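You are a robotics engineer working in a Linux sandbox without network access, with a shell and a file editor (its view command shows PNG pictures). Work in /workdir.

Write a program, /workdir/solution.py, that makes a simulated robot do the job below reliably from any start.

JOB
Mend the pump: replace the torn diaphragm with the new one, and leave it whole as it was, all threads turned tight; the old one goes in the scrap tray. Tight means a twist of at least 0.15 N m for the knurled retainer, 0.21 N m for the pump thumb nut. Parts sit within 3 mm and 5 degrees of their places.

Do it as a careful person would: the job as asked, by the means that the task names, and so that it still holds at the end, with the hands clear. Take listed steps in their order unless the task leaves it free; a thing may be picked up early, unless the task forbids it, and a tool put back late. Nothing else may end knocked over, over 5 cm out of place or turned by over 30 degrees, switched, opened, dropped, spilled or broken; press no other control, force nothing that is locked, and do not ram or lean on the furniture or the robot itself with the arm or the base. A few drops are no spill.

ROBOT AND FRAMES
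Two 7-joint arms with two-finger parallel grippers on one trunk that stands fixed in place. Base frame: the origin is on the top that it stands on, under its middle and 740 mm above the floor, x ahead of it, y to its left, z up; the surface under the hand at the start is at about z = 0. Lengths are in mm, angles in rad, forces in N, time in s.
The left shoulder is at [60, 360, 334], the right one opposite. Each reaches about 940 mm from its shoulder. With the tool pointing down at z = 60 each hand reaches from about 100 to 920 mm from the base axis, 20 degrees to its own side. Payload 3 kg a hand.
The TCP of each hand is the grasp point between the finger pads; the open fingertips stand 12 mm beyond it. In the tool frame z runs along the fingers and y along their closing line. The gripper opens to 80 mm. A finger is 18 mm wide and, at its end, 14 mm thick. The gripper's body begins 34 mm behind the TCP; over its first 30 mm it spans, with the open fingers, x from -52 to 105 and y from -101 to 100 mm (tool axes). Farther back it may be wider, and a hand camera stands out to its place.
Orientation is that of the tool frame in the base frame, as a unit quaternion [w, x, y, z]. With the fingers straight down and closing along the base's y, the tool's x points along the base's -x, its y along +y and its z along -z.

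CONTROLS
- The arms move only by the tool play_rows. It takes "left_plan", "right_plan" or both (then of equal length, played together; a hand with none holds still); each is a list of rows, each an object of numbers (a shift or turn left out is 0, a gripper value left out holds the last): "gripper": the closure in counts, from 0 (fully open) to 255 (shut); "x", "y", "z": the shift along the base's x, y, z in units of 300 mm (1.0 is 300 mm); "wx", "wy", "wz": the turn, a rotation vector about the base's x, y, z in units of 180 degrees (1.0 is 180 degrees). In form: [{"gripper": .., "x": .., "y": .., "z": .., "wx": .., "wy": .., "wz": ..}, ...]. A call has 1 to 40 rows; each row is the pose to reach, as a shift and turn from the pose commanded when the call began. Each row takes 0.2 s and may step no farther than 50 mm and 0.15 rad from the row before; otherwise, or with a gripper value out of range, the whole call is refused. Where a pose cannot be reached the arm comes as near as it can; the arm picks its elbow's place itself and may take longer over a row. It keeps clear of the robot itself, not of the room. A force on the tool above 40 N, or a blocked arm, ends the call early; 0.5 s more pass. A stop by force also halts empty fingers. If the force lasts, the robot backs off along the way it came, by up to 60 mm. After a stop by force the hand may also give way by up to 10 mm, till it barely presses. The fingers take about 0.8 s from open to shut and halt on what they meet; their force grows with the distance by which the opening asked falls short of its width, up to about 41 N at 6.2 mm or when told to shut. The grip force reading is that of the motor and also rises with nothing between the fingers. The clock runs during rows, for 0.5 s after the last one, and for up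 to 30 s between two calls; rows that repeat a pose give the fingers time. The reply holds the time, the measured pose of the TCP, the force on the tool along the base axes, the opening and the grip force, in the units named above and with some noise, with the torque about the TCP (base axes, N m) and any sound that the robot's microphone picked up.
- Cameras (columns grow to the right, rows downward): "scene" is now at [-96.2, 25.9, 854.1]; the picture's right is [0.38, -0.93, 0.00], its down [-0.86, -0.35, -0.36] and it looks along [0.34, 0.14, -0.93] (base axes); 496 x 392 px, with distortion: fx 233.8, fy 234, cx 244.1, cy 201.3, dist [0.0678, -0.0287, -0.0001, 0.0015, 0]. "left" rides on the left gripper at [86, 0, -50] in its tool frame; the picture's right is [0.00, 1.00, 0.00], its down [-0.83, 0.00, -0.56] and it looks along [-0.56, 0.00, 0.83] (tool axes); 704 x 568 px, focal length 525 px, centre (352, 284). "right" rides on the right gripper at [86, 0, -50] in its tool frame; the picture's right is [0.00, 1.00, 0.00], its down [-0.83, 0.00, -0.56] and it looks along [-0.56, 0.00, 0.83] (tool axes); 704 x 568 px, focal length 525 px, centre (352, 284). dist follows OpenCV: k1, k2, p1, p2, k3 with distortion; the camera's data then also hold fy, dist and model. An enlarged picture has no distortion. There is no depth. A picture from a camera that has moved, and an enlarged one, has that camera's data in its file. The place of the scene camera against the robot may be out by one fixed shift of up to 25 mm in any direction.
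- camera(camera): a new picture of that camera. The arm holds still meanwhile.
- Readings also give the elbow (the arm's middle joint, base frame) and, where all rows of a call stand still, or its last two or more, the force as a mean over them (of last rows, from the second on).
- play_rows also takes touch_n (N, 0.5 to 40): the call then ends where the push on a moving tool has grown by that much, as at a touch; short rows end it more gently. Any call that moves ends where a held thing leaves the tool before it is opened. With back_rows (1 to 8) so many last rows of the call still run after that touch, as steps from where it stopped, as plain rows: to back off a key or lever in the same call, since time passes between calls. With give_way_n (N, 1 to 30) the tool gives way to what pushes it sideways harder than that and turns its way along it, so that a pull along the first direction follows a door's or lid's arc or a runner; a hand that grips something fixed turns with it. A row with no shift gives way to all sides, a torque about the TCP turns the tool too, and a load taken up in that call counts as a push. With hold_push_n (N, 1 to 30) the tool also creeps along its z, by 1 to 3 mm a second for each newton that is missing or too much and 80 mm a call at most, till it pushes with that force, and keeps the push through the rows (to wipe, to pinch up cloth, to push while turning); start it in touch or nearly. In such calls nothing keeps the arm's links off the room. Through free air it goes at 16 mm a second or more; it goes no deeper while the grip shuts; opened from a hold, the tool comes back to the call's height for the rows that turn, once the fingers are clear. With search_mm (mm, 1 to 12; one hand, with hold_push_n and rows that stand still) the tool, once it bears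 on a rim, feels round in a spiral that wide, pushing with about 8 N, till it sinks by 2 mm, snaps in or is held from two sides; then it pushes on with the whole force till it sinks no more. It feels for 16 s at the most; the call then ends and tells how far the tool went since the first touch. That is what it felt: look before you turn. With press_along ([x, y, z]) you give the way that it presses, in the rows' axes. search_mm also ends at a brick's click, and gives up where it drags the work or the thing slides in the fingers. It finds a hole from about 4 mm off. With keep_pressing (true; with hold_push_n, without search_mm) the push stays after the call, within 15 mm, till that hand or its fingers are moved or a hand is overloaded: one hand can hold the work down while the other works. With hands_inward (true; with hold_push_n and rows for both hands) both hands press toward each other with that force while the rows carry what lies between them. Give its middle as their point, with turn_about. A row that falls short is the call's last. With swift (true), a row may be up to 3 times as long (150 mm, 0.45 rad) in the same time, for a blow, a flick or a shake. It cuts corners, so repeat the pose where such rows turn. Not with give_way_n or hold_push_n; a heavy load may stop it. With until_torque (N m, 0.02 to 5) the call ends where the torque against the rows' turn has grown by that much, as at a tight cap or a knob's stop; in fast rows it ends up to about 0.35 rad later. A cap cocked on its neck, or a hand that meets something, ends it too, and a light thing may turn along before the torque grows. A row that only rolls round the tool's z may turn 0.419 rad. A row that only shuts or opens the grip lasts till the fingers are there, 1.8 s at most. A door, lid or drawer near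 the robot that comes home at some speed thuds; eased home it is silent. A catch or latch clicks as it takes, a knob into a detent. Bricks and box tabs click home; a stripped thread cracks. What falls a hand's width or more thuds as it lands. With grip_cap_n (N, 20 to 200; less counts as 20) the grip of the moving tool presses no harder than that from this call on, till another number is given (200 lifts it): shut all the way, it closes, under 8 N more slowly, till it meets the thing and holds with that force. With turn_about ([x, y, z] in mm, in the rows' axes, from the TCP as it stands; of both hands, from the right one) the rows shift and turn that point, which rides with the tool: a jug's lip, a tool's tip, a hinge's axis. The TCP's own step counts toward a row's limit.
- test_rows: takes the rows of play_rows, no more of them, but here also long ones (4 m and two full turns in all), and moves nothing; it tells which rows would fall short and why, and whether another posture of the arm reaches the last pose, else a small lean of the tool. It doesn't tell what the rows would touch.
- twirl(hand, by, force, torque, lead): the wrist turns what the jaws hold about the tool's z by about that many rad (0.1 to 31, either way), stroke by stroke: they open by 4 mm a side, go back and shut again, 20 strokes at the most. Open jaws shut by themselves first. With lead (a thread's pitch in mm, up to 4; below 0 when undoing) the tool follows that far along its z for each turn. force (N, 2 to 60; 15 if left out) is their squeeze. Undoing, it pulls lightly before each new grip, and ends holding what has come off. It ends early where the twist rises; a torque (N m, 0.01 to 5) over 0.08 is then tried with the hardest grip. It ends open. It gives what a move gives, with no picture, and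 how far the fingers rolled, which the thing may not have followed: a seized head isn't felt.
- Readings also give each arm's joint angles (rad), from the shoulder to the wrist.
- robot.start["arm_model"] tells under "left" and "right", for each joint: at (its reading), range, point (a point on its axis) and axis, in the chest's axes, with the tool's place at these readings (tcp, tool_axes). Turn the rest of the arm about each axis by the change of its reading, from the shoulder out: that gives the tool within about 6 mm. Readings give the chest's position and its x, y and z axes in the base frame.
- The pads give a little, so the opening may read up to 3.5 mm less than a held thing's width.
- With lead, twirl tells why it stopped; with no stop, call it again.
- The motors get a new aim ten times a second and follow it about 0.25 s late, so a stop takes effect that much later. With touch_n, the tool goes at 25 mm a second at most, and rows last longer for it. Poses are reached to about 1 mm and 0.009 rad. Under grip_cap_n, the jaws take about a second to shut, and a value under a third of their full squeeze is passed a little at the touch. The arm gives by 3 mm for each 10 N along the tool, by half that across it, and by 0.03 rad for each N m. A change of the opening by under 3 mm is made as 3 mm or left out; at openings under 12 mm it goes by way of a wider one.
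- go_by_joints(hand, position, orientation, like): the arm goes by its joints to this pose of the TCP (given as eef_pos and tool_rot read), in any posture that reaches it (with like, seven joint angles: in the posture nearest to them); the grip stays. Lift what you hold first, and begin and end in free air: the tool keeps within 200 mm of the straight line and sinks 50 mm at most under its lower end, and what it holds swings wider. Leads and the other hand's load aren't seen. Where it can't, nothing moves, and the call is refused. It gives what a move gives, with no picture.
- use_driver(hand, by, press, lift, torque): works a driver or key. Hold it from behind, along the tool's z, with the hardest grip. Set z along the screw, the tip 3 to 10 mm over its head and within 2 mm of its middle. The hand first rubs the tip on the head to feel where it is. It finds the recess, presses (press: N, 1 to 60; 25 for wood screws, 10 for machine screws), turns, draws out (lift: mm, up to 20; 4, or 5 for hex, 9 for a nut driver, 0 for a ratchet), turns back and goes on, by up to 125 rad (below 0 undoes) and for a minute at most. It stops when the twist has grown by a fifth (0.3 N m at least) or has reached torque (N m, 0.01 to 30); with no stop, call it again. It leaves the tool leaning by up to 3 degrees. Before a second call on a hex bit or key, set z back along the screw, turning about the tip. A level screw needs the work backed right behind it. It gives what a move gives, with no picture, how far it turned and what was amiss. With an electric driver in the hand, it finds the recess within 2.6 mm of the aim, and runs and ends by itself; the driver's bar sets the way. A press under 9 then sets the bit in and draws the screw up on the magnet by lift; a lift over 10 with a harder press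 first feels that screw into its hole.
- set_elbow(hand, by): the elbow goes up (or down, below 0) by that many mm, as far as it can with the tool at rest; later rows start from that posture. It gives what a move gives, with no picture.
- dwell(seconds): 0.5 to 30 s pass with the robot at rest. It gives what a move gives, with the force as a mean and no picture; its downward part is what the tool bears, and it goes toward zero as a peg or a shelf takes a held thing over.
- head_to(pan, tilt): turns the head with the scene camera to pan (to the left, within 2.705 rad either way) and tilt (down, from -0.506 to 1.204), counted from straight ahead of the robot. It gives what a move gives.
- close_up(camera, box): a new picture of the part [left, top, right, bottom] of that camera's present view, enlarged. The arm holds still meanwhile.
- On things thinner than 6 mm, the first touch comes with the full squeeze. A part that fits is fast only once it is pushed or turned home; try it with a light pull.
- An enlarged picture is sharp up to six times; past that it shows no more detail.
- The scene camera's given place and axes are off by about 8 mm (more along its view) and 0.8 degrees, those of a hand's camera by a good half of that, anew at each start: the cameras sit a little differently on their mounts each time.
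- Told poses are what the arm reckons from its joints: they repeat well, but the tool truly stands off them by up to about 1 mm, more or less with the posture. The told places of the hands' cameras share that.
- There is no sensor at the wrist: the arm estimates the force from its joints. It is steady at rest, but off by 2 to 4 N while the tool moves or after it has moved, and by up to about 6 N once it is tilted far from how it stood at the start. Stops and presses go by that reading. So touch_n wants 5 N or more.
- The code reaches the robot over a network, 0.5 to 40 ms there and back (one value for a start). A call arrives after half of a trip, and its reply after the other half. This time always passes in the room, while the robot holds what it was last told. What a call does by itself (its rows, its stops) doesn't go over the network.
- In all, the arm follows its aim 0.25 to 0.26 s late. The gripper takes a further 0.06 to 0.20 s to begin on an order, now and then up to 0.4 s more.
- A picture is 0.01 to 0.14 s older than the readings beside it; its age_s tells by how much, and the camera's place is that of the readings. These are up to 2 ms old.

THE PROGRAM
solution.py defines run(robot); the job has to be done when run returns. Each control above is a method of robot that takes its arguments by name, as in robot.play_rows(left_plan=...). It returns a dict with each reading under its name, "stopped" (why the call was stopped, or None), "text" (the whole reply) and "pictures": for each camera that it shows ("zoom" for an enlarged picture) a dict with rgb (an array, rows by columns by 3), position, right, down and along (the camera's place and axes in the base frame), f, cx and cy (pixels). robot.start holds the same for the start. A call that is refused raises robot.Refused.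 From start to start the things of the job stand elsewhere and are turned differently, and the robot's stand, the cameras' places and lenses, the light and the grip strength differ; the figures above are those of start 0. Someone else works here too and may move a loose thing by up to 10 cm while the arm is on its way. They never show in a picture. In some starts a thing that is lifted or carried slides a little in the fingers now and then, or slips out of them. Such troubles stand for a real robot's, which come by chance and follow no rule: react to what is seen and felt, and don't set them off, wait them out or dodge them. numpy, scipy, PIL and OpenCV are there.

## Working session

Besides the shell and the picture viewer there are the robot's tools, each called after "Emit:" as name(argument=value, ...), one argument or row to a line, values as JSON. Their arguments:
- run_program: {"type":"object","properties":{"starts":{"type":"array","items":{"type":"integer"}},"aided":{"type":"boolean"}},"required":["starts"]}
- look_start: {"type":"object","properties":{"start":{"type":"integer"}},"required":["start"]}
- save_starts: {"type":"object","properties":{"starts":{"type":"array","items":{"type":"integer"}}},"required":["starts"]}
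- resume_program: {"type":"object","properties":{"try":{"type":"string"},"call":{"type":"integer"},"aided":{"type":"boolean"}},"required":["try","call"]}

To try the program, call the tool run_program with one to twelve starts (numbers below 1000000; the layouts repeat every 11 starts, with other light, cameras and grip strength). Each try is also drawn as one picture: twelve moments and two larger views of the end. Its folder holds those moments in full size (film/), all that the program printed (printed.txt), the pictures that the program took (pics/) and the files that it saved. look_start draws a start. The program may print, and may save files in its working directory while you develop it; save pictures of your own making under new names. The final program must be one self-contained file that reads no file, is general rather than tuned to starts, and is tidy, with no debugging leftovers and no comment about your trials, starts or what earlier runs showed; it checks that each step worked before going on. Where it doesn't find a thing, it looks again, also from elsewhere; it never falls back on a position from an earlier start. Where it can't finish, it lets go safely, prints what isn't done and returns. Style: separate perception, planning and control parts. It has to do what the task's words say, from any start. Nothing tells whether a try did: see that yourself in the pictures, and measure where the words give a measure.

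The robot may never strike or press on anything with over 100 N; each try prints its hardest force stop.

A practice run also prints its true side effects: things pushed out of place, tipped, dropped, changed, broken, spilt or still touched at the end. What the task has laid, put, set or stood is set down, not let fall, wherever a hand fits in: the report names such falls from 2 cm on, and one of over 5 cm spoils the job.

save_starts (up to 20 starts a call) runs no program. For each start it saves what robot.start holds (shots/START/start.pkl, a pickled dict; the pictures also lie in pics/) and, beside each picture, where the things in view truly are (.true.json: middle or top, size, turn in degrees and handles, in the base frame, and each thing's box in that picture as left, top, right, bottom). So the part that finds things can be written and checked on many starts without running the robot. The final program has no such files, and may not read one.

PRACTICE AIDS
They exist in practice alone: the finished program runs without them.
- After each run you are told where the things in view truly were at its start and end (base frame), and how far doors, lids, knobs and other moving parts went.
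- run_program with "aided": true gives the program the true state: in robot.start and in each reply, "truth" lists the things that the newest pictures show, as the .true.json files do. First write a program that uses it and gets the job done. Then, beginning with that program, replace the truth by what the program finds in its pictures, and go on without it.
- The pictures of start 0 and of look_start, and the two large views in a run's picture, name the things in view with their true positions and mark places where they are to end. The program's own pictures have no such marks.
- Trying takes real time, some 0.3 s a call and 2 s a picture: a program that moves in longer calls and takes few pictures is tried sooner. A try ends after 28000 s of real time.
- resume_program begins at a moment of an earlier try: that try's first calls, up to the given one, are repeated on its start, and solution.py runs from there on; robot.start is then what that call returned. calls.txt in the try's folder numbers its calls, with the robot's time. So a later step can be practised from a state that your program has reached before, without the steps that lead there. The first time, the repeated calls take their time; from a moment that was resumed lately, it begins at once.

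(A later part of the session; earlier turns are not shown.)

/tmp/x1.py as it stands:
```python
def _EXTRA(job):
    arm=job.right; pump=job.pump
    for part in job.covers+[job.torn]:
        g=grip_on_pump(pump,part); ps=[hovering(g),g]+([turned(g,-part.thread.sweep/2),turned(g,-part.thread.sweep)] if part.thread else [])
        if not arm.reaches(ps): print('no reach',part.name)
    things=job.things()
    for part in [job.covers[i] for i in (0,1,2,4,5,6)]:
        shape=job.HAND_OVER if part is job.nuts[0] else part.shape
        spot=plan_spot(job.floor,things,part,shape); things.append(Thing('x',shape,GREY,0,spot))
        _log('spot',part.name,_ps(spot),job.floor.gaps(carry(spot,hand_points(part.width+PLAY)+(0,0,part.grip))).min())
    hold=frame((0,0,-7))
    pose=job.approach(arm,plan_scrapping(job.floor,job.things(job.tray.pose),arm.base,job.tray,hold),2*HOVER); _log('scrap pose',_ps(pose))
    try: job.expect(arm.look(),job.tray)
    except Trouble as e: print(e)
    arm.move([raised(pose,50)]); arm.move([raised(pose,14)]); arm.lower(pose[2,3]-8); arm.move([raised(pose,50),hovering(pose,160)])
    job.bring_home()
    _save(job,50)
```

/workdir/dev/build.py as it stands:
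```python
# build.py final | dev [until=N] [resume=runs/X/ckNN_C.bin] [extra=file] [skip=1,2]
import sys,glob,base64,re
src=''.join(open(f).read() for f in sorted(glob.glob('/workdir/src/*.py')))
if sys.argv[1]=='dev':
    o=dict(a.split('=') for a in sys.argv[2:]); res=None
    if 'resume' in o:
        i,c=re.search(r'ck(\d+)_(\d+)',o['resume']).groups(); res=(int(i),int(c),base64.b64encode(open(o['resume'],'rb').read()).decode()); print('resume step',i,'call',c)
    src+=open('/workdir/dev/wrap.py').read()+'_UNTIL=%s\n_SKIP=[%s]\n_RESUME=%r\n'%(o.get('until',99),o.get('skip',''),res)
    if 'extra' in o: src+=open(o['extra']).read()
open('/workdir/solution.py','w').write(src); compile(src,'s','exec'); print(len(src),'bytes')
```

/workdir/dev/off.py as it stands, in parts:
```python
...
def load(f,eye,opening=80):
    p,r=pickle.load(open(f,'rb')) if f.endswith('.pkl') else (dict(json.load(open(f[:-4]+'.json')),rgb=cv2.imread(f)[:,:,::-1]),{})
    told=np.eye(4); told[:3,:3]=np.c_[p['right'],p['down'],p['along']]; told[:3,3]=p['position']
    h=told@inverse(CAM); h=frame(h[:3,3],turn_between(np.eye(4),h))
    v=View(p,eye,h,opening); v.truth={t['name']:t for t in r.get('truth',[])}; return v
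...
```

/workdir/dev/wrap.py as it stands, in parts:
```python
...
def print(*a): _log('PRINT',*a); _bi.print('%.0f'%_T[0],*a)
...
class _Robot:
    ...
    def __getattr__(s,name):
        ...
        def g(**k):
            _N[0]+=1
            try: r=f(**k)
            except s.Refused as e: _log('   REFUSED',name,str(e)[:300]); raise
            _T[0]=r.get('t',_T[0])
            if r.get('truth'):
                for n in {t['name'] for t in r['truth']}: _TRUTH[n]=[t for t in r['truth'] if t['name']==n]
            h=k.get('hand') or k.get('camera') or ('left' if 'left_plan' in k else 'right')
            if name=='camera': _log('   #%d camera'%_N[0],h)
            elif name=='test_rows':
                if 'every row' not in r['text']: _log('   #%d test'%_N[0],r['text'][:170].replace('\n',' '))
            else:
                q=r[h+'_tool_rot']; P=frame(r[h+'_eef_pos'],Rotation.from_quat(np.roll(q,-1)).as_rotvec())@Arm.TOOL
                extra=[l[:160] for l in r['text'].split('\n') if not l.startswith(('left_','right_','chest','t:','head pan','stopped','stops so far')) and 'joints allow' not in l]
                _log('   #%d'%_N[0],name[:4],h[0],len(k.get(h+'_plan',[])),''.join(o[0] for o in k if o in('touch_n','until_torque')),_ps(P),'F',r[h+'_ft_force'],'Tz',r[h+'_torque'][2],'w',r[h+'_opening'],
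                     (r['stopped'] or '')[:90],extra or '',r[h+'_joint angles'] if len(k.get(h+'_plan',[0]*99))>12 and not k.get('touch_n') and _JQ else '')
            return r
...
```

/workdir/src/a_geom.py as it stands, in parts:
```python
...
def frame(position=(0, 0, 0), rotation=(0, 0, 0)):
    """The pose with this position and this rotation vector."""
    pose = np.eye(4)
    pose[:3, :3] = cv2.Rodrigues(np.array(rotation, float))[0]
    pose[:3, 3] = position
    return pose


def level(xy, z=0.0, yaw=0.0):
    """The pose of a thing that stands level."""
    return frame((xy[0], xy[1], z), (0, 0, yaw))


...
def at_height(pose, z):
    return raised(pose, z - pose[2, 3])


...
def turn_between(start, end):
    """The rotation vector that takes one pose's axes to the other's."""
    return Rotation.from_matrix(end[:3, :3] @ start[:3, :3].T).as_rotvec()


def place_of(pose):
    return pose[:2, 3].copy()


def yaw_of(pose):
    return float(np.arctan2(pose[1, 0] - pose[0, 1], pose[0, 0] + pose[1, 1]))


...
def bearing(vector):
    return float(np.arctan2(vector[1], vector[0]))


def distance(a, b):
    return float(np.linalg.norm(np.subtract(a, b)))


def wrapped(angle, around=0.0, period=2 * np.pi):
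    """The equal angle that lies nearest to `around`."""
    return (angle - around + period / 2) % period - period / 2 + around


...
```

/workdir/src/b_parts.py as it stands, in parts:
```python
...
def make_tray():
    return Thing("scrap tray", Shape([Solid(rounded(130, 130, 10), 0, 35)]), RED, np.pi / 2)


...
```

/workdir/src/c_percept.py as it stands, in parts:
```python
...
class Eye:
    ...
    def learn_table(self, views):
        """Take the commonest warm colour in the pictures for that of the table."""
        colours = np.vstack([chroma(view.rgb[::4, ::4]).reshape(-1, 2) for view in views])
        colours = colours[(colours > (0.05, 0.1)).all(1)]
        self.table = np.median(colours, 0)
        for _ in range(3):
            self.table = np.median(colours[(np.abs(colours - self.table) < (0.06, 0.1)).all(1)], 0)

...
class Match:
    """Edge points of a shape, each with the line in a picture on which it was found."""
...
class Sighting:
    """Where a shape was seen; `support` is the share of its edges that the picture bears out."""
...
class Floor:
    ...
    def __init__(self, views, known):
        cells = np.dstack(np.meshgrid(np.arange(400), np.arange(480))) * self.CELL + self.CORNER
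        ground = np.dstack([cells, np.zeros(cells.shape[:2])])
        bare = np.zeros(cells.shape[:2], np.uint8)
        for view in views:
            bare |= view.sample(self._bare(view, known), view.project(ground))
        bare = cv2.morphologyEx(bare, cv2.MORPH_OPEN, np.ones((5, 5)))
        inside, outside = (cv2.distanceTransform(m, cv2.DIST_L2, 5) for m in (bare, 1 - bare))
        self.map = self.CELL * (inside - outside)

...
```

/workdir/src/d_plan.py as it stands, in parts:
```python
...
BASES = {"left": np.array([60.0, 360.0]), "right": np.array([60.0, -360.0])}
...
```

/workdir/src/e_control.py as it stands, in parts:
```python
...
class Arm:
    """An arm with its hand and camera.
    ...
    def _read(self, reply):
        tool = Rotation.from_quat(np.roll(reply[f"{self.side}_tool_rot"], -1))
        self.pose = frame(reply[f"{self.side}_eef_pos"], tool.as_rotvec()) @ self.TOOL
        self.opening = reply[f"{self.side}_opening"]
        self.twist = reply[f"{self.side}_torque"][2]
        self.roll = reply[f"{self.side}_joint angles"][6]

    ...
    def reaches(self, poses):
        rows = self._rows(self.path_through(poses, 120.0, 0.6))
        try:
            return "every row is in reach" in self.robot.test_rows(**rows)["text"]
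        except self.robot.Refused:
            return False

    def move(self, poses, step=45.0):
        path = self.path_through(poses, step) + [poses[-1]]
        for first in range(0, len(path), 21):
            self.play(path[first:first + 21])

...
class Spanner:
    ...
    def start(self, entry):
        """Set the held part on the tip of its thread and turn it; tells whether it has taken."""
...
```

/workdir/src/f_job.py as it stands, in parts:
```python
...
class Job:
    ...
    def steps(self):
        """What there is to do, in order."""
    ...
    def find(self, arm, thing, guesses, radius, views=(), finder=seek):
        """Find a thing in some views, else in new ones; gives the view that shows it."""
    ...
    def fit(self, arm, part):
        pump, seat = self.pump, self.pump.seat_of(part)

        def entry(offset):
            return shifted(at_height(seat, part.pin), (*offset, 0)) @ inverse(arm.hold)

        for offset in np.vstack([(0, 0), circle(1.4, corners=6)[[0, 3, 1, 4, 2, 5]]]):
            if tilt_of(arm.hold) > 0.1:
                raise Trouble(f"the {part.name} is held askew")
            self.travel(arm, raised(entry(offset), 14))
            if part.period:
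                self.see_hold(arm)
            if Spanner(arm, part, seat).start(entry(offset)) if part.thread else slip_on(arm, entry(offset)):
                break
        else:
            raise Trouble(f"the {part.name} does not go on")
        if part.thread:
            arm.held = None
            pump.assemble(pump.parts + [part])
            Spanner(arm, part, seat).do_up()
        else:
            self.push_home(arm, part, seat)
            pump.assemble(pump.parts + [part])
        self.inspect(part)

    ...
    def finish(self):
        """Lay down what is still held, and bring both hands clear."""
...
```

```bash
cd /workdir && cat > dev/mock.py <<'EOF'
import glob,pickle,time,sys
exec(''.join(open(f).read() for f in sorted(glob.glob('/workdir/src/*.py'))))
W=pickle.load(open('/workdir/dev/worlds.pkl','rb')); K=int(sys.argv[1]) if len(sys.argv)>1 else 3
mount,table,PP,TP,d,T=W[K]
class Robot:
    class Refused(Exception): pass
    def __init__(s):
        s.start=pickle.load(open('/workdir/shots/%d/start.pkl'%K,'rb')); s.t=0; s.n=0
        s.P={h:frame(s.start[h+'_eef_pos'],Rotation.from_quat(np.roll(s.start[h+'_tool_rot'],-1)).as_rotvec()) for h in('left','right')}; s.w={'left':80,'right':80}; s.tw=0
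    def rep(s,stop=None):
        r={'stopped':stop,'text':'every row is in reach','t':s.t}
        for h,P in s.P.items():
            H=P@Arm.TOOL; az=bearing(place_of(H)-BASES[h]); q=wrapped((az-yaw_of(H)+np.pi)*(1 if h=='right' else -1),-0.785)
            r.update({h+'_eef_pos':P[:3,3].tolist(),h+'_tool_rot':np.roll(Rotation.from_matrix(P[:3,:3]).as_quat(),1).tolist(),h+'_opening':s.w[h],h+'_torque':[0,0,s.tw],h+'_joint angles':[0]*6+[q]})
        return r
    def play_rows(s,**k):
        h='left' if 'left_plan' in k else 'right'; rows=k[h+'_plan']; assert 1<=len(rows)<=40,len(rows); P0=prev=s.P[h]; s.n+=1
        for r in rows:
            P=np.eye(4); P[:3,3]=P0[:3,3]+300*np.array([r.get(a,0) for a in'xyz']); P[:3,:3]=cv2.Rodrigues(np.pi*np.array([r.get(a,0.) for a in('wx','wy','wz')]))[0]@P0[:3,:3]
            w=turn_between(prev,P); a=np.linalg.norm(w); dd=distance(P[:3,3],prev[:3,3]); assert dd<=50,dd
            assert a<=0.15 or (a<0.419 and np.hypot(*w[:2])<0.01 and dd<1),(w,dd)
            prev=P; s.t+=0.2
            if 'gripper' in r: s.w[h]=80*(1-r['gripper']/255)
        if len(rows)==1: s.tw=s.tw+0.13 if s.w[h]==0 else 0
        s.P[h]=P; s.t+=0.5; return s.rep()
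    def test_rows(s,**k): assert len(list(k.values())[0])<=40; return s.rep()
    def go_by_joints(s,hand,position,orientation,like): s.P[hand]=frame(position,Rotation.from_quat(np.roll(orientation,-1)).as_rotvec()); s.t+=2; return s.rep()
    def camera(s,camera):
        s.pics=getattr(s,'pics',0)+1; p,_=pickle.load(open(d+'/survey%s.pkl'%'AB'[s.pics%2==0],'rb')); return {'pictures':{camera:p}}
def seek_near(view,thing,guess,radius=12): return Sighting(guess,1,Match(view,0,0,0,0))
def seek(view,thing,guess,radius,avoid=()): return Sighting(TP if thing.name=='scrap tray' else guess,1,None)
def first_sight(view,thing,guess,radius): view.eye.mount=mount; return Sighting(PP if thing.name=='pump' else level((200,490),20),1,None)
def calibrate(s,thing,h): return thing.pose
def confirm(*a): return True
def in_hand(view,p,hold): return hold
Job.find.__defaults__=((),seek)
Arm.expect_width=lambda s,w:None; Arm._check_hold=lambda s:None
def lower(s,h,touch=7):
    f=sys._getframe(1); n=f.f_code.co_name
    z={'descend':h,'slip_on':h,'start':h+4,'push_home':h+5,'lay':f.f_locals.get('pose',np.eye(4))[2,3]}[n]
    s.move([at_height(s.aim,z)],2.0); return z>h
Arm.lower=lower
Arm.pulls_free=lambda s: sys._getframe(1).f_code.co_name=='undo' and sys._getframe(1).f_locals['thread'].turns<0.1
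R=Robot(); job=Job(R)
for name,step in job.steps():
    t=time.time(); step(); print('%-45s t %.0f calls %d cpu %.1f'%(name,R.t,R.n,time.time()-t),np.round(job.right.aim[:3,3]))
job.finish(); print(R.t,R.pics)
EOF
python3 dev/mock.py 3
```

```text
bring the pump within reach                   t 43 calls 20 cpu 1.1 [212. 108. 230.]
take off the thumb nut                        t 133 calls 46 cpu 1.2 [ 288. -100.   95.]
take off the thumb nut                        t 222 calls 71 cpu 1.0 [ 344. -160.   95.]
take off the pump head                        t 243 calls 82 cpu 1.3 [ 400. -120.   94.]
take off the head gasket                      t 263 calls 93 cpu 0.1 [ 400. -120.  105.]
take off the valve plate                      t 285 calls 104 cpu 1.4 [488. -90.  93.]
take off the chamber plate                    t 307 calls 115 cpu 1.3 [ 536. -180.   97.]
take off the retainer                         t 418 calls 154 cpu 1.0 [552. -90.  93.]
scrap the torn diaphragm                      t 443 calls 166 cpu 0.1 [138. -74. 173.]
fetch the new diaphragm                       t 525 calls 194 cpu 0.7 [ 400. -430.  330.]
fit the new diaphragm                         t 552 calls 208 cpu 0.1 [212. 108. 165.]
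fit the retainer                              t 720 calls 292 cpu 0.2 [212. 108. 179.]
fit the chamber plate                         t 752 calls 307 cpu 0.1 [212. 108. 179.]
fit the valve plate                           t 780 calls 320 cpu 0.1 [212. 108. 191.]
fit the head gasket                           t 806 calls 333 cpu 0.1 [212. 108. 192.]
fit the pump head                             t 832 calls 346 cpu 0.1 [212. 108. 205.]
fit the thumb nut                             t 964 calls 396 cpu 0.2 [191. 146. 226.]
fit the thumb nut                             t 1099 calls 447 cpu 0.2 [233.  69. 226.]
check the twist of the thumb nut              t 1115 calls 457 cpu 0.0 [191. 146. 226.]
check the twist of the thumb nut              t 1130 calls 467 cpu 0.0 [233.  69. 226.]
put the pump back in its place                t 1169 calls 484 cpu 0.2 [293. 170. 400.]
1174.0000000001012 59<string>:696: RuntimeWarning: overflow encountered in multiply
```

```bash
cd /workdir && sed -i 's/self.map = self.CELL \* (inside - outside)/self.map = self.CELL * np.clip(inside - outside, -100, 100)/' src/c_percept.py && python3 dev/build.py dev until=1 extra=/tmp/x1.py
```

```text
78754 bytes
```

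Emit:
run_program(
  starts=[0,1,2,3,4,5,6,7,8,9,10],
  aided=true,
)

```text
start 0: the program ran to its end; ended at 14 s after 18 calls; force stops 1, the hardest at 40 N; side effects: none; picture: runs/023_start0/film.png
truly, at the start (base frame, mm): pump body middle [163.0, 174.0, 71.0], turned -131.0 degrees; chamber plate middle [192.0, 208.0, 90.0], turned -131.0 degrees; head gasket middle [192.0, 208.0, 109.0], turned -131.0 degrees; pump head middle [185.0, 214.0, 121.0], turned -131.0 degrees; pump thumb nut middle [221.0, 241.0, 139.0], turned -131.0 degrees; pump thumb nut middle [163.0, 175.0, 139.0], turned -131.0 degrees; pump scrap top [162.0, -61.0, 4.0], turned -120.0 degrees; pump leaflet middle [444.0, 209.0, 133.0], turned -76.0 degrees
truly, at the end (base frame, mm): pump body middle [163.0, 174.0, 71.0], turned -131.0 degrees; chamber plate middle [192.0, 208.0, 90.0], turned -131.0 degrees; head gasket middle [192.0, 208.0, 109.0], turned -131.0 degrees; pump head middle [185.0, 214.0, 121.0], turned -131.0 degrees; pump thumb nut middle [221.0, 241.0, 139.0], turned -131.0 degrees; pump thumb nut middle [163.0, 175.0, 139.0], turned -131.0 degrees; pump scrap top [162.0, -61.0, 4.0], turned -120.0 degrees; red hose plug middle [354.0, 742.0, 15.0], turned -180.0 degrees; blue hose plug middle [388.0, 742.0, 15.0], turned -177.0 degrees; blue hose plug middle [426.0, 742.0, 15.0], turned -179.0 degrees; green hose plug middle [460.0, 742.0, 15.0], turned -179.0 degrees; green hose plug middle [498.0, 742.0, 15.0], turned 0.0 degrees; sensor hose board middle [362.0, 815.0, 4.0], turned -90.0 degrees; red hose middle [335.0, 834.0, 11.0]; blue hose middle [407.0, 834.0, 11.0]
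5 Trouble: the right arm did not get there: stopped in row 7 (right hand): the force on the tool passed its limit at 40 N (the readings are from after the stop); the commanded pose is now the measured one.
7 Trouble: the right arm did not get there: stopped in row 3 (right hand): the arm was blocked (hand on something outside); the commanded pose is now the measured one.
8 Trouble: the right arm did not get there: stopped in row 3 (right hand): the arm was blocked (hand on something outside); the commanded pose is now the measured one.
9 Trouble: the right arm did not get there: stopped in row 2 (right hand): the arm was blocked (hand on something outside); the commanded pose is now the measured one.
10 Trouble: the right arm did not get there: stopped in row 3 (right hand): the arm was blocked (hand on something outside); the commanded pose is now the measured one.
11 Trouble: the right arm did not get there: stopped in row 3 (right hand): the arm was blocked (hand on something outside); the commanded pose is now the measured one.
13 Trouble: the right arm did not get there: stopped in row 3 (right hand): the arm was blocked (hand on something outside); the commanded pose is now the measured one.
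14 Trouble: the right arm did not get there: stopped in row 3 (right hand): the arm was blocked (hand on something outside); the commanded pose is now the measured one.
14 Giving up at 0 bring the pump within reach that went wrong too often

start 1: the program ran to its end; ended at 12 s after 18 calls; force stops 1, the hardest at 40 N; side effects: none; picture: runs/023_start1/film.png
truly, at the start (base frame, mm): pump body middle [144.0, 142.0, 71.0], turned -76.0 degrees; new diaphragm middle [160.0, 484.0, 22.0], turned -108.0 degrees; chamber plate middle [133.0, 185.0, 90.0], turned -76.0 degrees; head gasket middle [133.0, 185.0, 109.0], turned -76.0 degrees; pump head middle [123.0, 183.0, 121.0], turned -76.0 degrees; pump thumb nut middle [123.0, 228.0, 139.0], turned -76.0 degrees; pump thumb nut middle [144.0, 143.0, 139.0], turned -76.0 degrees; pump scrap top [182.0, -117.0, 4.0], turned -102.0 degrees; pump leaflet middle [478.0, 218.0, 133.0], turned -80.0 degrees
truly, at the end (base frame, mm): pump body middle [144.0, 142.0, 71.0], turned -76.0 degrees; chamber plate middle [133.0, 185.0, 90.0], turned -76.0 degrees; head gasket middle [133.0, 185.0, 109.0], turned -76.0 degrees; pump head middle [123.0, 183.0, 121.0], turned -76.0 degrees; pump thumb nut middle [123.0, 228.0, 139.0], turned -76.0 degrees; pump thumb nut middle [144.0, 143.0, 139.0], turned -76.0 degrees; pump scrap top [182.0, -117.0, 4.0], turned -102.0 degrees; red hose plug middle [316.0, 692.0, 15.0], turned 0.0 degrees; red hose plug middle [354.0, 692.0, 15.0], turned -180.0 degrees; blue hose plug middle [388.0, 692.0, 15.0], turned -177.0 degrees; blue hose plug middle [426.0, 692.0, 15.0], turned -179.0 degrees; green hose plug middle [460.0, 692.0, 15.0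], turned -179.0 degrees; sensor hose board middle [362.0, 766.0, 4.0], turned -90.0 degrees; green hose plug middle [498.0, 692.0, 15.0], turned 0.0 degrees; blue hose middle [407.0, 784.0, 11.0]; spares board middle [139.0, 533.0, 14.0], turned -108.0 degrees
5 Trouble: the right arm did not get there: stopped in row 8 (right hand): the force on the tool passed its limit at 40 N (the readings are from after the stop); the commanded pose is now the measured one.
6 Trouble: the right arm did not get there: stopped in row 3 (right hand): the arm was blocked (hand on something outside); the commanded pose is now the measured one.
7 Trouble: the right arm did not get there: stopped in row 3 (right hand): the arm was blocked (hand on something outside); the commanded pose is now the measured one.
8 Trouble: the right arm did not get there: stopped in row 3 (right hand): the arm was blocked (hand on something outside); the commanded pose is now the measured one.
9 Trouble: the right arm did not get there: stopped in row 3 (right hand): the arm was blocked (hand on something outside); the commanded pose is now the measured one.
10 Trouble: the right arm did not get there: stopped in row 3 (right hand): the arm was blocked (hand on something outside); the commanded pose is now the measured one.
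11 Trouble: the right arm did not get there: stopped in row 3 (right hand): the arm was blocked (hand on something outside); the commanded pose is now the measured one.
12 Trouble: the right arm did not get there: stopped in row 3 (right hand): the arm was blocked (hand on something outside); the commanded pose is now the measured one.
12 Giving up at 0 bring the pump within reach that went wrong too often

start 2: the program ran to its end; ended at 14 s after 18 calls; force stops 0; side effects: none; picture: runs/023_start2/film.png
truly, at the start (base frame, mm): pump body middle [176.0, 100.0, 71.0], turned -60.0 degrees; new diaphragm middle [217.0, 489.0, 22.0], turned -105.0 degrees; chamber plate middle [154.0, 139.0, 90.0], turned -60.0 degrees; valve plate middle [154.0, 139.0, 102.0], turned -60.0 degrees; head gasket middle [154.0, 139.0, 109.0], turned -60.0 degrees; pump head middle [145.0, 134.0, 121.0], turned -60.0 degrees; pump thumb nut middle [132.0, 177.0, 139.0], turned -60.0 degrees; pump thumb nut middle [175.0, 101.0, 139.0], turned -60.0 degrees; pump leaflet middle [480.0, 223.0, 133.0], turned -79.0 degrees; blue hose plug middle [388.0, 692.0, 15.0], turned -177.0 degrees; blue hose plug middle [426.0, 692.0, 15.0], turned -179.0 degrees; red hose plug middle [354.0, 692.0, 15.0], turned -180.0 degrees; green hose plug middle [460.0, 692.0, 15.0], turned -179.0 degrees; red hose plug middle [316.0, 692.0, 15.0], turned 0.0 degrees; green hose plug middle [498.0, 692.0, 15.0], turned 0.0 degrees; yellow hose plug middle [282.0, 692.0, 15.0], turned -178.0 degrees
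truly, at the end (base frame, mm): pump body middle [176.0, 100.0, 71.0], turned -60.0 degrees; pump scrap top [136.0, -129.0, 4.0], turned -119.0 degrees; red hose plug middle [354.0, 692.0, 15.0], turned -180.0 degrees; blue hose plug middle [388.0, 692.0, 15.0], turned -177.0 degrees; blue hose plug middle [426.0, 692.0, 15.0], turned -179.0 degrees; green hose plug middle [460.0, 692.0, 15.0], turned -179.0 degrees; sensor hose board middle [362.0, 766.0, 4.0], turned -90.0 degrees; green hose plug middle [498.0, 692.0, 15.0], turned 0.0 degrees; blue hose middle [407.0, 784.0, 11.0]; green hose middle [479.0, 784.0, 11.0]
5 Trouble: the right arm did not get there: stopped in row 7 (right hand): the arm was blocked (hand on something outside); the commanded pose is now the measured one.
7 Trouble: the right arm did not get there: stopped in row 3 (right hand): the arm was blocked (hand on something outside); the commanded pose is now the measured one.
9 Trouble: the right arm did not get there: stopped in row 3 (right hand): the arm was blocked (hand on something outside); the commanded pose is now the measured one.
10 Trouble: the right arm did not get there: stopped in row 3 (right hand): the arm was blocked (hand on something outside); the commanded pose is now the measured one.
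11 Trouble: the right arm did not get there: stopped in row 3 (right hand): the arm was blocked (hand on something outside); the commanded pose is now the measured one.
12 Trouble: the right arm did not get there: stopped in row 3 (right hand): the arm was blocked (hand on something outside); the commanded pose is now the measured one.
13 Trouble: the right arm did not get there: stopped in row 3 (right hand): the arm was blocked (hand on something outside); the commanded pose is now the measured one.
14 Trouble: the right arm did not get there: stopped in row 3 (right hand): the arm was blocked (hand on something outside); the commanded pose is now the measured one.
14 Giving up at 0 bring the pump within reach that went wrong too often

start 3: the program ran to its end; ended at 14 s after 18 calls; force stops 0; side effects: none; picture: runs/023_start3/film.png
truly, at the start (base frame, mm): pump body middle [226.0, 144.0, 71.0], turned -47.0 degrees; new diaphragm middle [234.0, 503.0, 22.0], turned -76.0 degrees; chamber plate middle [195.0, 177.0, 90.0], turned -47.0 degrees; valve plate middle [195.0, 177.0, 102.0], turned -47.0 degrees; head gasket middle [195.0, 177.0, 109.0], turned -47.0 degrees; pump head middle [188.0, 170.0, 121.0], turned -47.0 degrees; pump thumb nut middle [165.0, 209.0, 139.0], turned -47.0 degrees; pump thumb nut middle [225.0, 145.0, 139.0], turned -47.0 degrees; pump scrap top [129.0, -132.0, 4.0], turned -97.0 degrees; pump leaflet middle [505.0, 194.0, 133.0], turned -94.0 degrees; blue hose plug middle [388.0, 692.0, 15.0], turned -177.0 degrees; blue hose plug middle [426.0, 692.0, 15.0], turned -179.0 degrees; green hose plug middle [460.0, 692.0, 15.0], turned -179.0 degrees; green hose plug middle [498.0, 692.0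, 15.0], turned 0.0 degrees; spares board middle [190.0, 534.0, 14.0], turned -76.0 degrees
truly, at the end (base frame, mm): pump body middle [226.0, 144.0, 71.0], turned -47.0 degrees; new diaphragm middle [234.0, 503.0, 22.0], turned -76.0 degrees; chamber plate middle [195.0, 177.0, 90.0], turned -47.0 degrees; valve plate middle [195.0, 177.0, 102.0], turned -47.0 degrees; head gasket middle [195.0, 177.0, 109.0], turned -47.0 degrees; pump head middle [188.0, 170.0, 121.0], turned -47.0 degrees; pump thumb nut middle [165.0, 209.0, 139.0], turned -47.0 degrees; pump thumb nut middle [225.0, 145.0, 139.0], turned -47.0 degrees; pump scrap top [129.0, -132.0, 4.0], turned -97.0 degrees; blue hose plug middle [388.0, 692.0, 15.0], turned -177.0 degrees; blue hose plug middle [426.0, 692.0, 15.0], turned -179.0 degrees; green hose plug middle [460.0, 692.0, 15.0], turned -179.0 degrees; spares board middle [190.0, 534.0, 14.0], turned -76.0 degrees; sensor hose board middle [362.0, 766.0, 4.0], turned -90.0 degrees; green hose plug middle [498.0, 692.0, 15.0], turned 0.0 degrees; blue hose middle [407.0, 784.0, 11.0]
5 Trouble: the right arm did not get there: stopped in row 7 (right hand): the arm was blocked (hand on something outside); the commanded pose is now the measured one.
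7 Trouble: the right arm did not get there: stopped in row 3 (right hand): the arm was blocked (hand on something outside); the commanded pose is now the measured one.
9 Trouble: the right arm did not get there: stopped in row 3 (right hand): the arm was blocked (hand on something outside); the commanded pose is now the measured one.
10 Trouble: the right arm did not get there: stopped in row 3 (right hand): the arm was blocked (hand on something outside); the commanded pose is now the measured one.
11 Trouble: the right arm did not get there: stopped in row 3 (right hand): the arm was blocked (hand on something outside); the commanded pose is now the measured one.
12 Trouble: the right arm did not get there: stopped in row 3 (right hand): the arm was blocked (hand on something outside); the commanded pose is now the measured one.
13 Trouble: the right arm did not get there: stopped in row 3 (right hand): the arm was blocked (hand on something outside); the commanded pose is now the measured one.
14 Trouble: the right arm did not get there: stopped in row 3 (right hand): the arm was blocked (hand on something outside); the commanded pose is now the measured one.
14 Giving up at 0 bring the pump within reach that went wrong too often

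start 4: the program ran to its end; ended at 12 s after 18 calls; force stops 1, the hardest at 40 N; side effects: none; picture: runs/023_start4/film.png
truly, at the start (base frame, mm): pump body middle [112.0, 191.0, 71.0], turned -150.0 degrees; new diaphragm middle [182.0, 499.0, 22.0], turned -94.0 degrees; chamber plate middle [151.0, 214.0, 90.0], turned -150.0 degrees; valve plate middle [151.0, 214.0, 102.0], turned -150.0 degrees; head gasket middle [151.0, 214.0, 109.0], turned -150.0 degrees; pump head middle [146.0, 223.0, 121.0], turned -150.0 degrees; pump thumb nut middle [189.0, 236.0, 139.0], turned -150.0 degrees; pump thumb nut middle [113.0, 192.0, 139.0], turned -150.0 degrees; pump scrap top [184.0, -112.0, 4.0], turned -73.0 degrees; pump leaflet middle [488.0, 170.0, 133.0], turned -90.0 degrees; blue hose plug middle [388.0, 692.0, 15.0], turned -177.0 degrees; blue hose plug middle [426.0, 692.0, 15.0], turned -179.0 degrees; green hose plug middle [460.0, 692.0, 15.0], turned -179.0 degrees; green hose plug middle [498.0, 692.0, 15.0], turned 0.0 degrees; sensor hose board middle [362.0, 766.0, 4.0], turned -90.0 degrees; blue hose middle [407.0, 784.0, 11.0]
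truly, at the end (base frame, mm): pump body middle [112.0, 191.0, 71.0], turned -150.0 degrees; new diaphragm middle [182.0, 499.0, 22.0], turned -94.0 degrees; chamber plate middle [151.0, 214.0, 90.0], turned -150.0 degrees; valve plate middle [151.0, 214.0, 102.0], turned -150.0 degrees; head gasket middle [151.0, 214.0, 109.0], turned -150.0 degrees; pump head middle [146.0, 223.0, 121.0], turned -150.0 degrees; pump thumb nut middle [189.0, 236.0, 139.0], turned -150.0 degrees; pump thumb nut middle [113.0, 192.0, 139.0], turned -150.0 degrees; pump scrap top [184.0, -112.0, 4.0], turned -73.0 degrees; blue hose plug middle [388.0, 692.0, 15.0], turned -177.0 degrees; blue hose plug middle [426.0, 692.0, 15.0], turned -179.0 degrees; green hose plug middle [460.0, 692.0, 15.0], turned -179.0 degrees; sensor hose board middle [362.0, 766.0, 4.0], turned -90.0 degrees; green hose plug middle [498.0, 692.0, 15.0], turned 0.0 degrees; blue hose middle [407.0, 784.0, 11.0]; spares board middle [149.0, 541.0, 14.0], turned -94.0 degrees
4 Trouble: the right arm did not get there: stopped in row 7 (right hand): the force on the tool passed its limit at 40 N (the readings are from after the stop); the commanded pose is now the measured one.
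5 Trouble: the right arm did not get there: stopped in row 2 (right hand): the arm was blocked (hand on something outside); the commanded pose is now the measured one.
6 Trouble: the right arm did not get there: stopped in row 3 (right hand): the arm was blocked (hand on something outside); the commanded pose is now the measured one.
7 Trouble: the right arm did not get there: stopped in row 3 (right hand): the arm was blocked (hand on something outside); the commanded pose is now the measured one.
8 Trouble: the right arm did not get there: stopped in row 3 (right hand): the arm was blocked (hand on something outside); the commanded pose is now the measured one.
10 Trouble: the right arm did not get there: stopped in row 3 (right hand): the arm was blocked (hand on something outside); the commanded pose is now the measured one.
11 Trouble: the right arm did not get there: stopped in row 3 (right hand): the arm was blocked (hand on something outside); the commanded pose is now the measured one.
12 Trouble: the right arm did not get there: stopped in row 3 (right hand): the arm was blocked (hand on something outside); the commanded pose is now the measured one.
12 Giving up at 0 bring the pump within reach that went wrong too often

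start 5: the program ran to its end; ended at 12 s after 18 calls; force stops 0; side effects: none; picture: runs/023_start5/film.png
truly, at the start (base frame, mm): pump body middle [161.0, 175.0, 71.0], turned -106.0 degrees; new diaphragm middle [232.0, 508.0, 22.0], turned -86.0 degrees; chamber plate middle [173.0, 218.0, 90.0], turned -106.0 degrees; head gasket middle [173.0, 218.0, 109.0], turned -106.0 degrees; pump head middle [164.0, 221.0, 121.0], turned -106.0 degrees; pump thumb nut middle [186.0, 260.0, 139.0], turned -106.0 degrees; pump thumb nut middle [161.0, 176.0, 139.0], turned -106.0 degrees; pump scrap top [144.0, -67.0, 4.0], turned -100.0 degrees; pump leaflet middle [443.0, 269.0, 133.0], turned -84.0 degrees
truly, at the end (base frame, mm): pump body middle [161.0, 175.0, 71.0], turned -106.0 degrees; chamber plate middle [173.0, 218.0, 90.0], turned -106.0 degrees; head gasket middle [173.0, 218.0, 109.0], turned -106.0 degrees; pump head middle [164.0, 221.0, 121.0], turned -106.0 degrees; pump thumb nut middle [186.0, 260.0, 139.0], turned -106.0 degrees; pump thumb nut middle [161.0, 176.0, 139.0], turned -106.0 degrees; pump scrap top [144.0, -67.0, 4.0], turned -100.0 degrees; red hose plug middle [316.0, 742.0, 15.0], turned 0.0 degrees; red hose plug middle [354.0, 742.0, 15.0], turned -180.0 degrees; yellow hose plug middle [282.0, 742.0, 15.0], turned -178.0 degrees; blue hose plug middle [388.0, 742.0, 15.0], turned -177.0 degrees; yellow hose plug middle [244.0, 742.0, 15.0], turned -179.0 degrees; blue hose plug middle [426.0, 742.0, 15.0], turned -179.0 degrees; spares board middle [194.0, 546.0, 14.0], turned -86.0 degrees; green hose plug middle [460.0, 742.0, 15.0], turned -179.0 degrees; green hose plug middle [498.0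, 742.0, 15.0], turned 0.0 degrees
5 Trouble: the right arm did not get there: stopped in row 7 (right hand): the arm was blocked (hand on something outside); the commanded pose is now the measured one.
6 Trouble: the right arm did not get there: stopped in row 2 (right hand): the arm was blocked (hand on something outside); the commanded pose is now the measured one.
7 Trouble: the right arm did not get there: stopped in row 3 (right hand): the arm was blocked (hand on something outside); the commanded pose is now the measured one.
8 Trouble: the right arm did not get there: stopped in row 3 (right hand): the arm was blocked (hand on something outside); the commanded pose is now the measured one.
9 Trouble: the right arm did not get there: stopped in row 3 (right hand): the arm was blocked (hand on something outside); the commanded pose is now the measured one.
10 Trouble: the right arm did not get there: stopped in row 3 (right hand): the arm was blocked (hand on something outside); the commanded pose is now the measured one.
11 Trouble: the right arm did not get there: stopped in row 3 (right hand): the arm was blocked (hand on something outside); the commanded pose is now the measured one.
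12 Trouble: the right arm did not get there: stopped in row 3 (right hand): the arm was blocked (hand on something outside); the commanded pose is now the measured one.
12 Giving up at 0 bring the pump within reach that went wrong too often

start 6: the program ran to its end; ended at 12 s after 18 calls; force stops 0; side effects: none; picture: runs/023_start6/film.png
truly, at the start (base frame, mm): pump body middle [206.0, 155.0, 71.0], turned -52.0 degrees; new diaphragm middle [210.0, 470.0, 22.0], turned -110.0 degrees; chamber plate middle [178.0, 190.0, 90.0], turned -52.0 degrees; valve plate middle [178.0, 190.0, 102.0], turned -52.0 degrees; head gasket middle [178.0, 190.0, 109.0], turned -52.0 degrees; pump head middle [170.0, 184.0, 121.0], turned -52.0 degrees; pump thumb nut middle [151.0, 224.0, 139.0], turned -52.0 degrees; pump thumb nut middle [205.0, 155.0, 139.0], turned -52.0 degrees; pump scrap top [140.0, -116.0, 4.0], turned -93.0 degrees; pump leaflet middle [485.0, 188.0, 133.0], turned -86.0 degrees; blue hose plug middle [388.0, 692.0, 15.0], turned -177.0 degrees; blue hose plug middle [426.0, 692.0, 15.0], turned -179.0 degrees; red hose plug middle [354.0, 692.0, 15.0], turned -180.0 degrees; green hose plug middle [460.0, 692.0, 15.0], turned -179.0 degrees; red hose plug middle [316.0, 692.0, 15.0], turned 0.0 degrees; green hose plug middle [498.0, 692.0, 15.0], turned 0.0 degrees
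truly, at the end (base frame, mm): pump body middle [206.0, 155.0, 71.0], turned -52.0 degrees; new diaphragm middle [210.0, 470.0, 22.0], turned -110.0 degrees; chamber plate middle [178.0, 190.0, 90.0], turned -52.0 degrees; valve plate middle [178.0, 190.0, 102.0], turned -52.0 degrees; head gasket middle [178.0, 190.0, 109.0], turned -52.0 degrees; pump head middle [170.0, 184.0, 121.0], turned -52.0 degrees; pump thumb nut middle [151.0, 224.0, 139.0], turned -52.0 degrees; pump thumb nut middle [205.0, 155.0, 139.0], turned -52.0 degrees; pump scrap top [140.0, -116.0, 4.0], turned -93.0 degrees; red hose plug middle [354.0, 692.0, 15.0], turned -180.0 degrees; blue hose plug middle [388.0, 692.0, 15.0], turned -177.0 degrees; blue hose plug middle [426.0, 692.0, 15.0], turned -179.0 degrees; green hose plug middle [460.0, 692.0, 15.0], turned -179.0 degrees; sensor hose board middle [362.0, 766.0, 4.0], turned -90.0 degrees; red hose middle [335.0, 784.0, 11.0]; green hose plug middle [498.0, 692.0, 15.0], turned 0.0 degrees
4 Trouble: the right arm did not get there: stopped in row 8 (right hand): the arm was blocked (hand on something outside); the commanded pose is now the measured one.
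5 Trouble: the right arm did not get there: stopped in row 2 (right hand): the arm was blocked (hand on something outside); the commanded pose is now the measured one.
6 Trouble: the right arm did not get there: stopped in row 3 (right hand): the arm was blocked (hand on something outside); the commanded pose is now the measured one.
8 Trouble: the right arm did not get there: stopped in row 3 (right hand): the arm was blocked (hand on something outside); the commanded pose is now the measured one.
9 Trouble: the right arm did not get there: stopped in row 3 (right hand): the arm was blocked (hand on something outside); the commanded pose is now the measured one.
10 Trouble: the right arm did not get there: stopped in row 3 (right hand): the arm was blocked (hand on something outside); the commanded pose is now the measured one.
11 Trouble: the right arm did not get there: stopped in row 3 (right hand): the arm was blocked (hand on something outside); the commanded pose is now the measured one.
12 Trouble: the right arm did not get there: stopped in row 3 (right hand): the arm was blocked (hand on something outside); the commanded pose is now the measured one.
12 Giving up at 0 bring the pump within reach that went wrong too often

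start 7: the program ran to its end; ended at 14 s after 18 calls; force stops 1, the hardest at 40 N; side effects: none; picture: runs/023_start7/film.png
truly, at the start (base frame, mm): pump body middle [147.0, 150.0, 71.0], turned -99.0 degrees; chamber plate middle [154.0, 195.0, 90.0], turned -99.0 degrees; head gasket middle [154.0, 195.0, 109.0], turned -99.0 degrees; pump head middle [144.0, 196.0, 121.0], turned -99.0 degrees; pump thumb nut middle [160.0, 238.0, 139.0], turned -99.0 degrees; pump thumb nut middle [147.0, 151.0, 139.0], turned -99.0 degrees; pump scrap top [155.0, -106.0, 4.0], turned -70.0 degrees; pump leaflet middle [505.0, 159.0, 133.0], turned -84.0 degrees; blue hose plug middle [388.0, 692.0, 15.0], turned -177.0 degrees; red hose plug middle [354.0, 692.0, 15.0], turned -180.0 degrees; blue hose plug middle [426.0, 692.0, 15.0], turned -179.0 degrees; green hose plug middle [460.0, 692.0, 15.0], turned -179.0 degrees
truly, at the end (base frame, mm): pump body middle [147.0, 150.0, 71.0], turned -99.0 degrees; chamber plate middle [154.0, 195.0, 90.0], turned -99.0 degrees; head gasket middle [154.0, 195.0, 109.0], turned -99.0 degrees; pump head middle [144.0, 196.0, 121.0], turned -99.0 degrees; pump thumb nut middle [160.0, 238.0, 139.0], turned -99.0 degrees; pump thumb nut middle [147.0, 151.0, 139.0], turned -99.0 degrees; pump scrap top [155.0, -106.0, 4.0], turned -70.0 degrees; red hose plug middle [354.0, 692.0, 15.0], turned -180.0 degrees; blue hose plug middle [388.0, 692.0, 15.0], turned -177.0 degrees; blue hose plug middle [426.0, 692.0, 15.0], turned -179.0 degrees; green hose plug middle [460.0, 692.0, 15.0], turned -179.0 degrees; sensor hose board middle [362.0, 766.0, 4.0], turned -90.0 degrees; red hose middle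 [335.0, 784.0, 11.0]; green hose plug middle [498.0, 692.0, 15.0], turned 0.0 degrees; blue hose middle [407.0, 784.0, 11.0]; pump leaflet middle [505.0, 159.0, 133.0], turned -84.0 degrees
5 Trouble: the right arm did not get there: stopped in row 8 (right hand): the arm was blocked (hand on something outside); the commanded pose is now the measured one.
7 Trouble: the right arm did not get there: stopped in row 3 (right hand): the arm was blocked (hand on something outside); the commanded pose is now the measured one.
8 Trouble: the right arm did not get there: stopped in row 3 (right hand): the force on the tool passed its limit at 40 N (the readings are from after the stop); the commanded pose is now the measured one.
9 Trouble: the right arm did not get there: stopped in row 3 (right hand): the arm was blocked (hand on something outside); the commanded pose is now the measured one.
10 Trouble: the right arm did not get there: stopped in row 3 (right hand): the arm was blocked (hand on something outside); the commanded pose is now the measured one.
12 Trouble: the right arm did not get there: stopped in row 3 (right hand): the arm was blocked (hand on something outside); the commanded pose is now the measured one.
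13 Trouble: the right arm did not get there: stopped in row 3 (right hand): the arm was blocked (hand on something outside); the commanded pose is now the measured one.
14 Trouble: the right arm did not get there: stopped in row 3 (right hand): the arm was blocked (hand on something outside); the commanded pose is now the measured one.
14 Giving up at 0 bring the pump within reach that went wrong too often

start 8: the program ran to its end; ended at 13 s after 18 calls; force stops 1, the hardest at 40 N; side effects: none; picture: runs/023_start8/film.png
truly, at the start (base frame, mm): pump body middle [235.0, 79.0, 71.0], turned -83.0 degrees; new diaphragm middle [208.0, 511.0, 22.0], turned -66.0 degrees; chamber plate middle [229.0, 124.0, 90.0], turned -83.0 degrees; valve plate middle [229.0, 124.0, 102.0], turned -83.0 degrees; head gasket middle [229.0, 124.0, 109.0], turned -83.0 degrees; pump head middle [219.0, 122.0, 121.0], turned -83.0 degrees; pump thumb nut middle [224.0, 167.0, 139.0], turned -83.0 degrees; pump thumb nut middle [235.0, 80.0, 139.0], turned -83.0 degrees; pump leaflet middle [498.0, 214.0, 133.0], turned -78.0 degrees
truly, at the end (base frame, mm): pump body middle [235.0, 79.0, 71.0], turned -83.0 degrees; new diaphragm middle [208.0, 511.0, 22.0], turned -66.0 degrees; chamber plate middle [229.0, 124.0, 90.0], turned -83.0 degrees; valve plate middle [229.0, 124.0, 102.0], turned -83.0 degrees; head gasket middle [229.0, 124.0, 109.0], turned -83.0 degrees; pump head middle [219.0, 122.0, 121.0], turned -83.0 degrees; pump thumb nut middle [224.0, 167.0, 139.0], turned -83.0 degrees; pump thumb nut middle [235.0, 80.0, 139.0], turned -83.0 degrees; pump scrap top [127.0, -140.0, 4.0], turned -90.0 degrees; red hose plug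 middle [316.0, 692.0, 15.0], turned 0.0 degrees; red hose plug middle [354.0, 692.0, 15.0], turned -180.0 degrees; yellow hose plug middle [282.0, 692.0, 15.0], turned -178.0 degrees; blue hose plug middle [388.0, 692.0, 15.0], turned -177.0 degrees; yellow hose plug middle [244.0, 692.0, 15.0], turned -179.0 degrees; blue hose plug middle [426.0, 692.0, 15.0], turned -179.0 degrees; green hose plug middle [460.0, 692.0, 15.0], turned -179.0 degrees
5 Trouble: the right arm did not get there: stopped in row 7 (right hand): the force on the tool passed its limit at 40 N (the readings are from after the stop); the commanded pose is now the measured one.
6 Trouble: the right arm did not get there: stopped in row 2 (right hand): the arm was blocked (hand on something outside); the commanded pose is now the measured one.
7 Trouble: the right arm did not get there: stopped in row 2 (right hand): the arm was blocked (hand on something outside); the commanded pose is now the measured one.
8 Trouble: the right arm did not get there: stopped in row 2 (right hand): the arm was blocked (hand on something outside); the commanded pose is now the measured one.
9 Trouble: the right arm did not get there: stopped in row 2 (right hand): the arm was blocked (hand on something outside); the commanded pose is now the measured one.
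10 Trouble: the right arm did not get there: stopped in row 2 (right hand): the arm was blocked (hand on something outside); the commanded pose is now the measured one.
11 Trouble: the right arm did not get there: stopped in row 2 (right hand): the arm was blocked (hand on something outside); the commanded pose is now the measured one.
12 Trouble: the right arm did not get there: stopped in row 2 (right hand): the arm was blocked (hand on something outside); the commanded pose is now the measured one.
12 Giving up at 0 bring the pump within reach that went wrong too often

start 9: the program ran to its end; ended at 12 s after 18 calls; force stops 1, the hardest at 40 N; side effects: none; picture: runs/023_start9/film.png
truly, at the start (base frame, mm): pump body middle [187.0, 120.0, 71.0], turned -120.0 degrees; new diaphragm middle [221.0, 490.0, 22.0], turned -97.0 degrees; chamber plate middle [210.0, 159.0, 90.0], turned -120.0 degrees; valve plate middle [210.0, 159.0, 102.0], turned -120.0 degrees; head gasket middle [210.0, 159.0, 109.0], turned -120.0 degrees; pump head middle [201.0, 164.0, 121.0], turned -120.0 degrees; pump thumb nut middle [232.0, 197.0, 139.0], turned -120.0 degrees; pump thumb nut middle [188.0, 120.0, 139.0], turned -120.0 degrees; pump scrap top [151.0, -109.0, 4.0], turned -106.0 degrees; pump leaflet middle [498.0, 192.0, 133.0], turned -87.0 degrees; blue hose plug middle [426.0, 692.0, 15.0], turned -179.0 degrees; blue hose plug middle [388.0, 692.0, 15.0], turned -177.0 degrees; green hose plug middle [460.0, 692.0, 15.0], turned -179.0 degrees; green hose plug middle [498.0, 692.0, 15.0], turned 0.0 degrees
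truly, at the end (base frame, mm): pump body middle [187.0, 120.0, 71.0], turned -120.0 degrees; new diaphragm middle [221.0, 490.0, 22.0], turned -97.0 degrees; chamber plate middle [210.0, 159.0, 90.0], turned -120.0 degrees; valve plate middle [210.0, 159.0, 102.0], turned -120.0 degrees; head gasket middle [210.0, 159.0, 109.0], turned -120.0 degrees; pump head middle [201.0, 164.0, 121.0], turned -120.0 degrees; pump thumb nut middle [232.0, 197.0, 139.0], turned -120.0 degrees; pump thumb nut middle [188.0, 120.0, 139.0], turned -120.0 degrees; pump scrap top [151.0, -109.0, 4.0], turned -106.0 degrees; blue hose plug middle [388.0, 692.0, 15.0], turned -177.0 degrees; blue hose plug middle [426.0, 692.0, 15.0], turned -179.0 degrees; green hose plug middle [460.0, 692.0, 15.0], turned -179.0 degrees; spares board middle [191.0, 534.0, 14.0], turned -97.0 degrees; sensor hose board middle [362.0, 766.0, 4.0], turned -90.0 degrees; green hose plug middle [498.0, 692.0, 15.0], turned 0.0 degrees; blue hose middle [407.0, 784.0, 11.0]
4 Trouble: the right arm did not get there: stopped in row 8 (right hand): the force on the tool passed its limit at 40 N (the readings are from after the stop); the commanded pose is now the measured one.
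6 Trouble: the right arm did not get there: stopped in row 3 (right hand): the arm was blocked (hand on something outside); the commanded pose is now the measured one.
7 Trouble: the right arm did not get there: stopped in row 3 (right hand): the arm was blocked (hand on something outside); the commanded pose is now the measured one.
8 Trouble: the right arm did not get there: stopped in row 3 (right hand): the arm was blocked (hand on something outside); the commanded pose is now the measured one.
9 Trouble: the right arm did not get there: stopped in row 3 (right hand): the arm was blocked (hand on something outside); the commanded pose is now the measured one.
10 Trouble: the right arm did not get there: stopped in row 3 (right hand): the arm was blocked (hand on something outside); the commanded pose is now the measured one.
11 Trouble: the right arm did not get there: stopped in row 3 (right hand): the arm was blocked (hand on something outside); the commanded pose is now the measured one.
12 Trouble: the right arm did not get there: stopped in row 3 (right hand): the arm was blocked (hand on something outside); the commanded pose is now the measured one.
12 Giving up at 0 bring the pump within reach that went wrong too often

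start 10: the program ran to its end; ended at 13 s after 18 calls; force stops 1, the hardest at 40 N; side effects: none; picture: runs/023_start10/film.png
truly, at the start (base frame, mm): pump body middle [207.0, 282.0, 71.0], turned -95.0 degrees; new diaphragm middle [159.0, 479.0, 22.0], turned -108.0 degrees; chamber plate middle [211.0, 327.0, 90.0], turned -95.0 degrees; valve plate middle [211.0, 327.0, 102.0], turned -95.0 degrees; head gasket middle [211.0, 327.0, 109.0], turned -95.0 degrees; pump head middle [201.0, 328.0, 121.0], turned -95.0 degrees; pump thumb nut middle [215.0, 371.0, 139.0], turned -95.0 degrees; pump thumb nut middle [207.0, 283.0, 139.0], turned -95.0 degrees; pump scrap top [153.0, -134.0, 4.0], turned -98.0 degrees; pump leaflet middle [457.0, 220.0, 133.0], turned -93.0 degrees; yellow hose plug middle [244.0, 692.0, 15.0], turned -179.0 degrees; yellow hose middle [262.0, 783.0, 11.0]; yellow hose plug middle [282.0, 692.0, 15.0], turned -178.0 degrees; red hose plug middle [316.0, 692.0, 15.0], turned 0.0 degrees; red hose middle [335.0, 784.0, 11.0]; red hose plug middle [354.0, 692.0, 15.0], turned -180.0 degrees
truly, at the end (base frame, mm): pump body middle [207.0, 282.0, 71.0], turned -95.0 degrees; new diaphragm middle [159.0, 479.0, 22.0], turned -108.0 degrees; chamber plate middle [211.0, 327.0, 90.0], turned -95.0 degrees; valve plate middle [211.0, 327.0, 102.0], turned -95.0 degrees; head gasket middle [211.0, 327.0, 109.0], turned -95.0 degrees; pump head middle [201.0, 328.0, 121.0], turned -95.0 degrees; pump thumb nut middle [215.0, 371.0, 139.0], turned -95.0 degrees; pump thumb nut middle [207.0, 283.0, 139.0], turned -95.0 degrees; pump scrap top [153.0, -134.0, 4.0], turned -98.0 degrees; red hose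 plug middle [316.0, 692.0, 15.0], turned 0.0 degrees; red hose plug middle [354.0, 692.0, 15.0], turned -180.0 degrees; yellow hose plug middle [282.0, 692.0, 15.0], turned -178.0 degrees; blue hose plug middle [388.0, 692.0, 15.0], turned -177.0 degrees; yellow hose plug middle [244.0, 692.0, 15.0], turned -179.0 degrees; blue hose plug middle [426.0, 692.0, 15.0], turned -179.0 degrees; green hose plug middle [460.0, 692.0, 15.0], turned -179.0 degrees
4 Trouble: the right arm did not get there: stopped in row 7 (right hand): the force on the tool passed its limit at 40 N (the readings are from after the stop); the commanded pose is now the measured one.
5 Trouble: the right arm did not get there: stopped in row 1 (right hand): the arm was blocked (hand on something outside); the commanded pose is now the measured one.
6 Trouble: the right arm did not get there: stopped in row 3 (right hand): the arm was blocked (hand on something outside); the commanded pose is now the measured one.
8 Trouble: the right arm did not get there: stopped in row 3 (right hand): the arm was blocked (hand on something outside); the commanded pose is now the measured one.
9 Trouble: the right arm did not get there: stopped in row 3 (right hand): the arm was blocked (hand on something outside); the commanded pose is now the measured one.
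10 Trouble: the right arm did not get there: stopped in row 2 (right hand): the arm was blocked (hand on something outside); the commanded pose is now the measured one.
12 Trouble: the right arm did not get there: stopped in row 3 (right hand): the arm was blocked (hand on something outside); the commanded pose is now the measured one.
13 Trouble: the right arm did not get there: stopped in row 3 (right hand): the arm was blocked (hand on something outside); the commanded pose is now the measured one.
13 Giving up at 0 bring the pump within reach that went wrong too often
```

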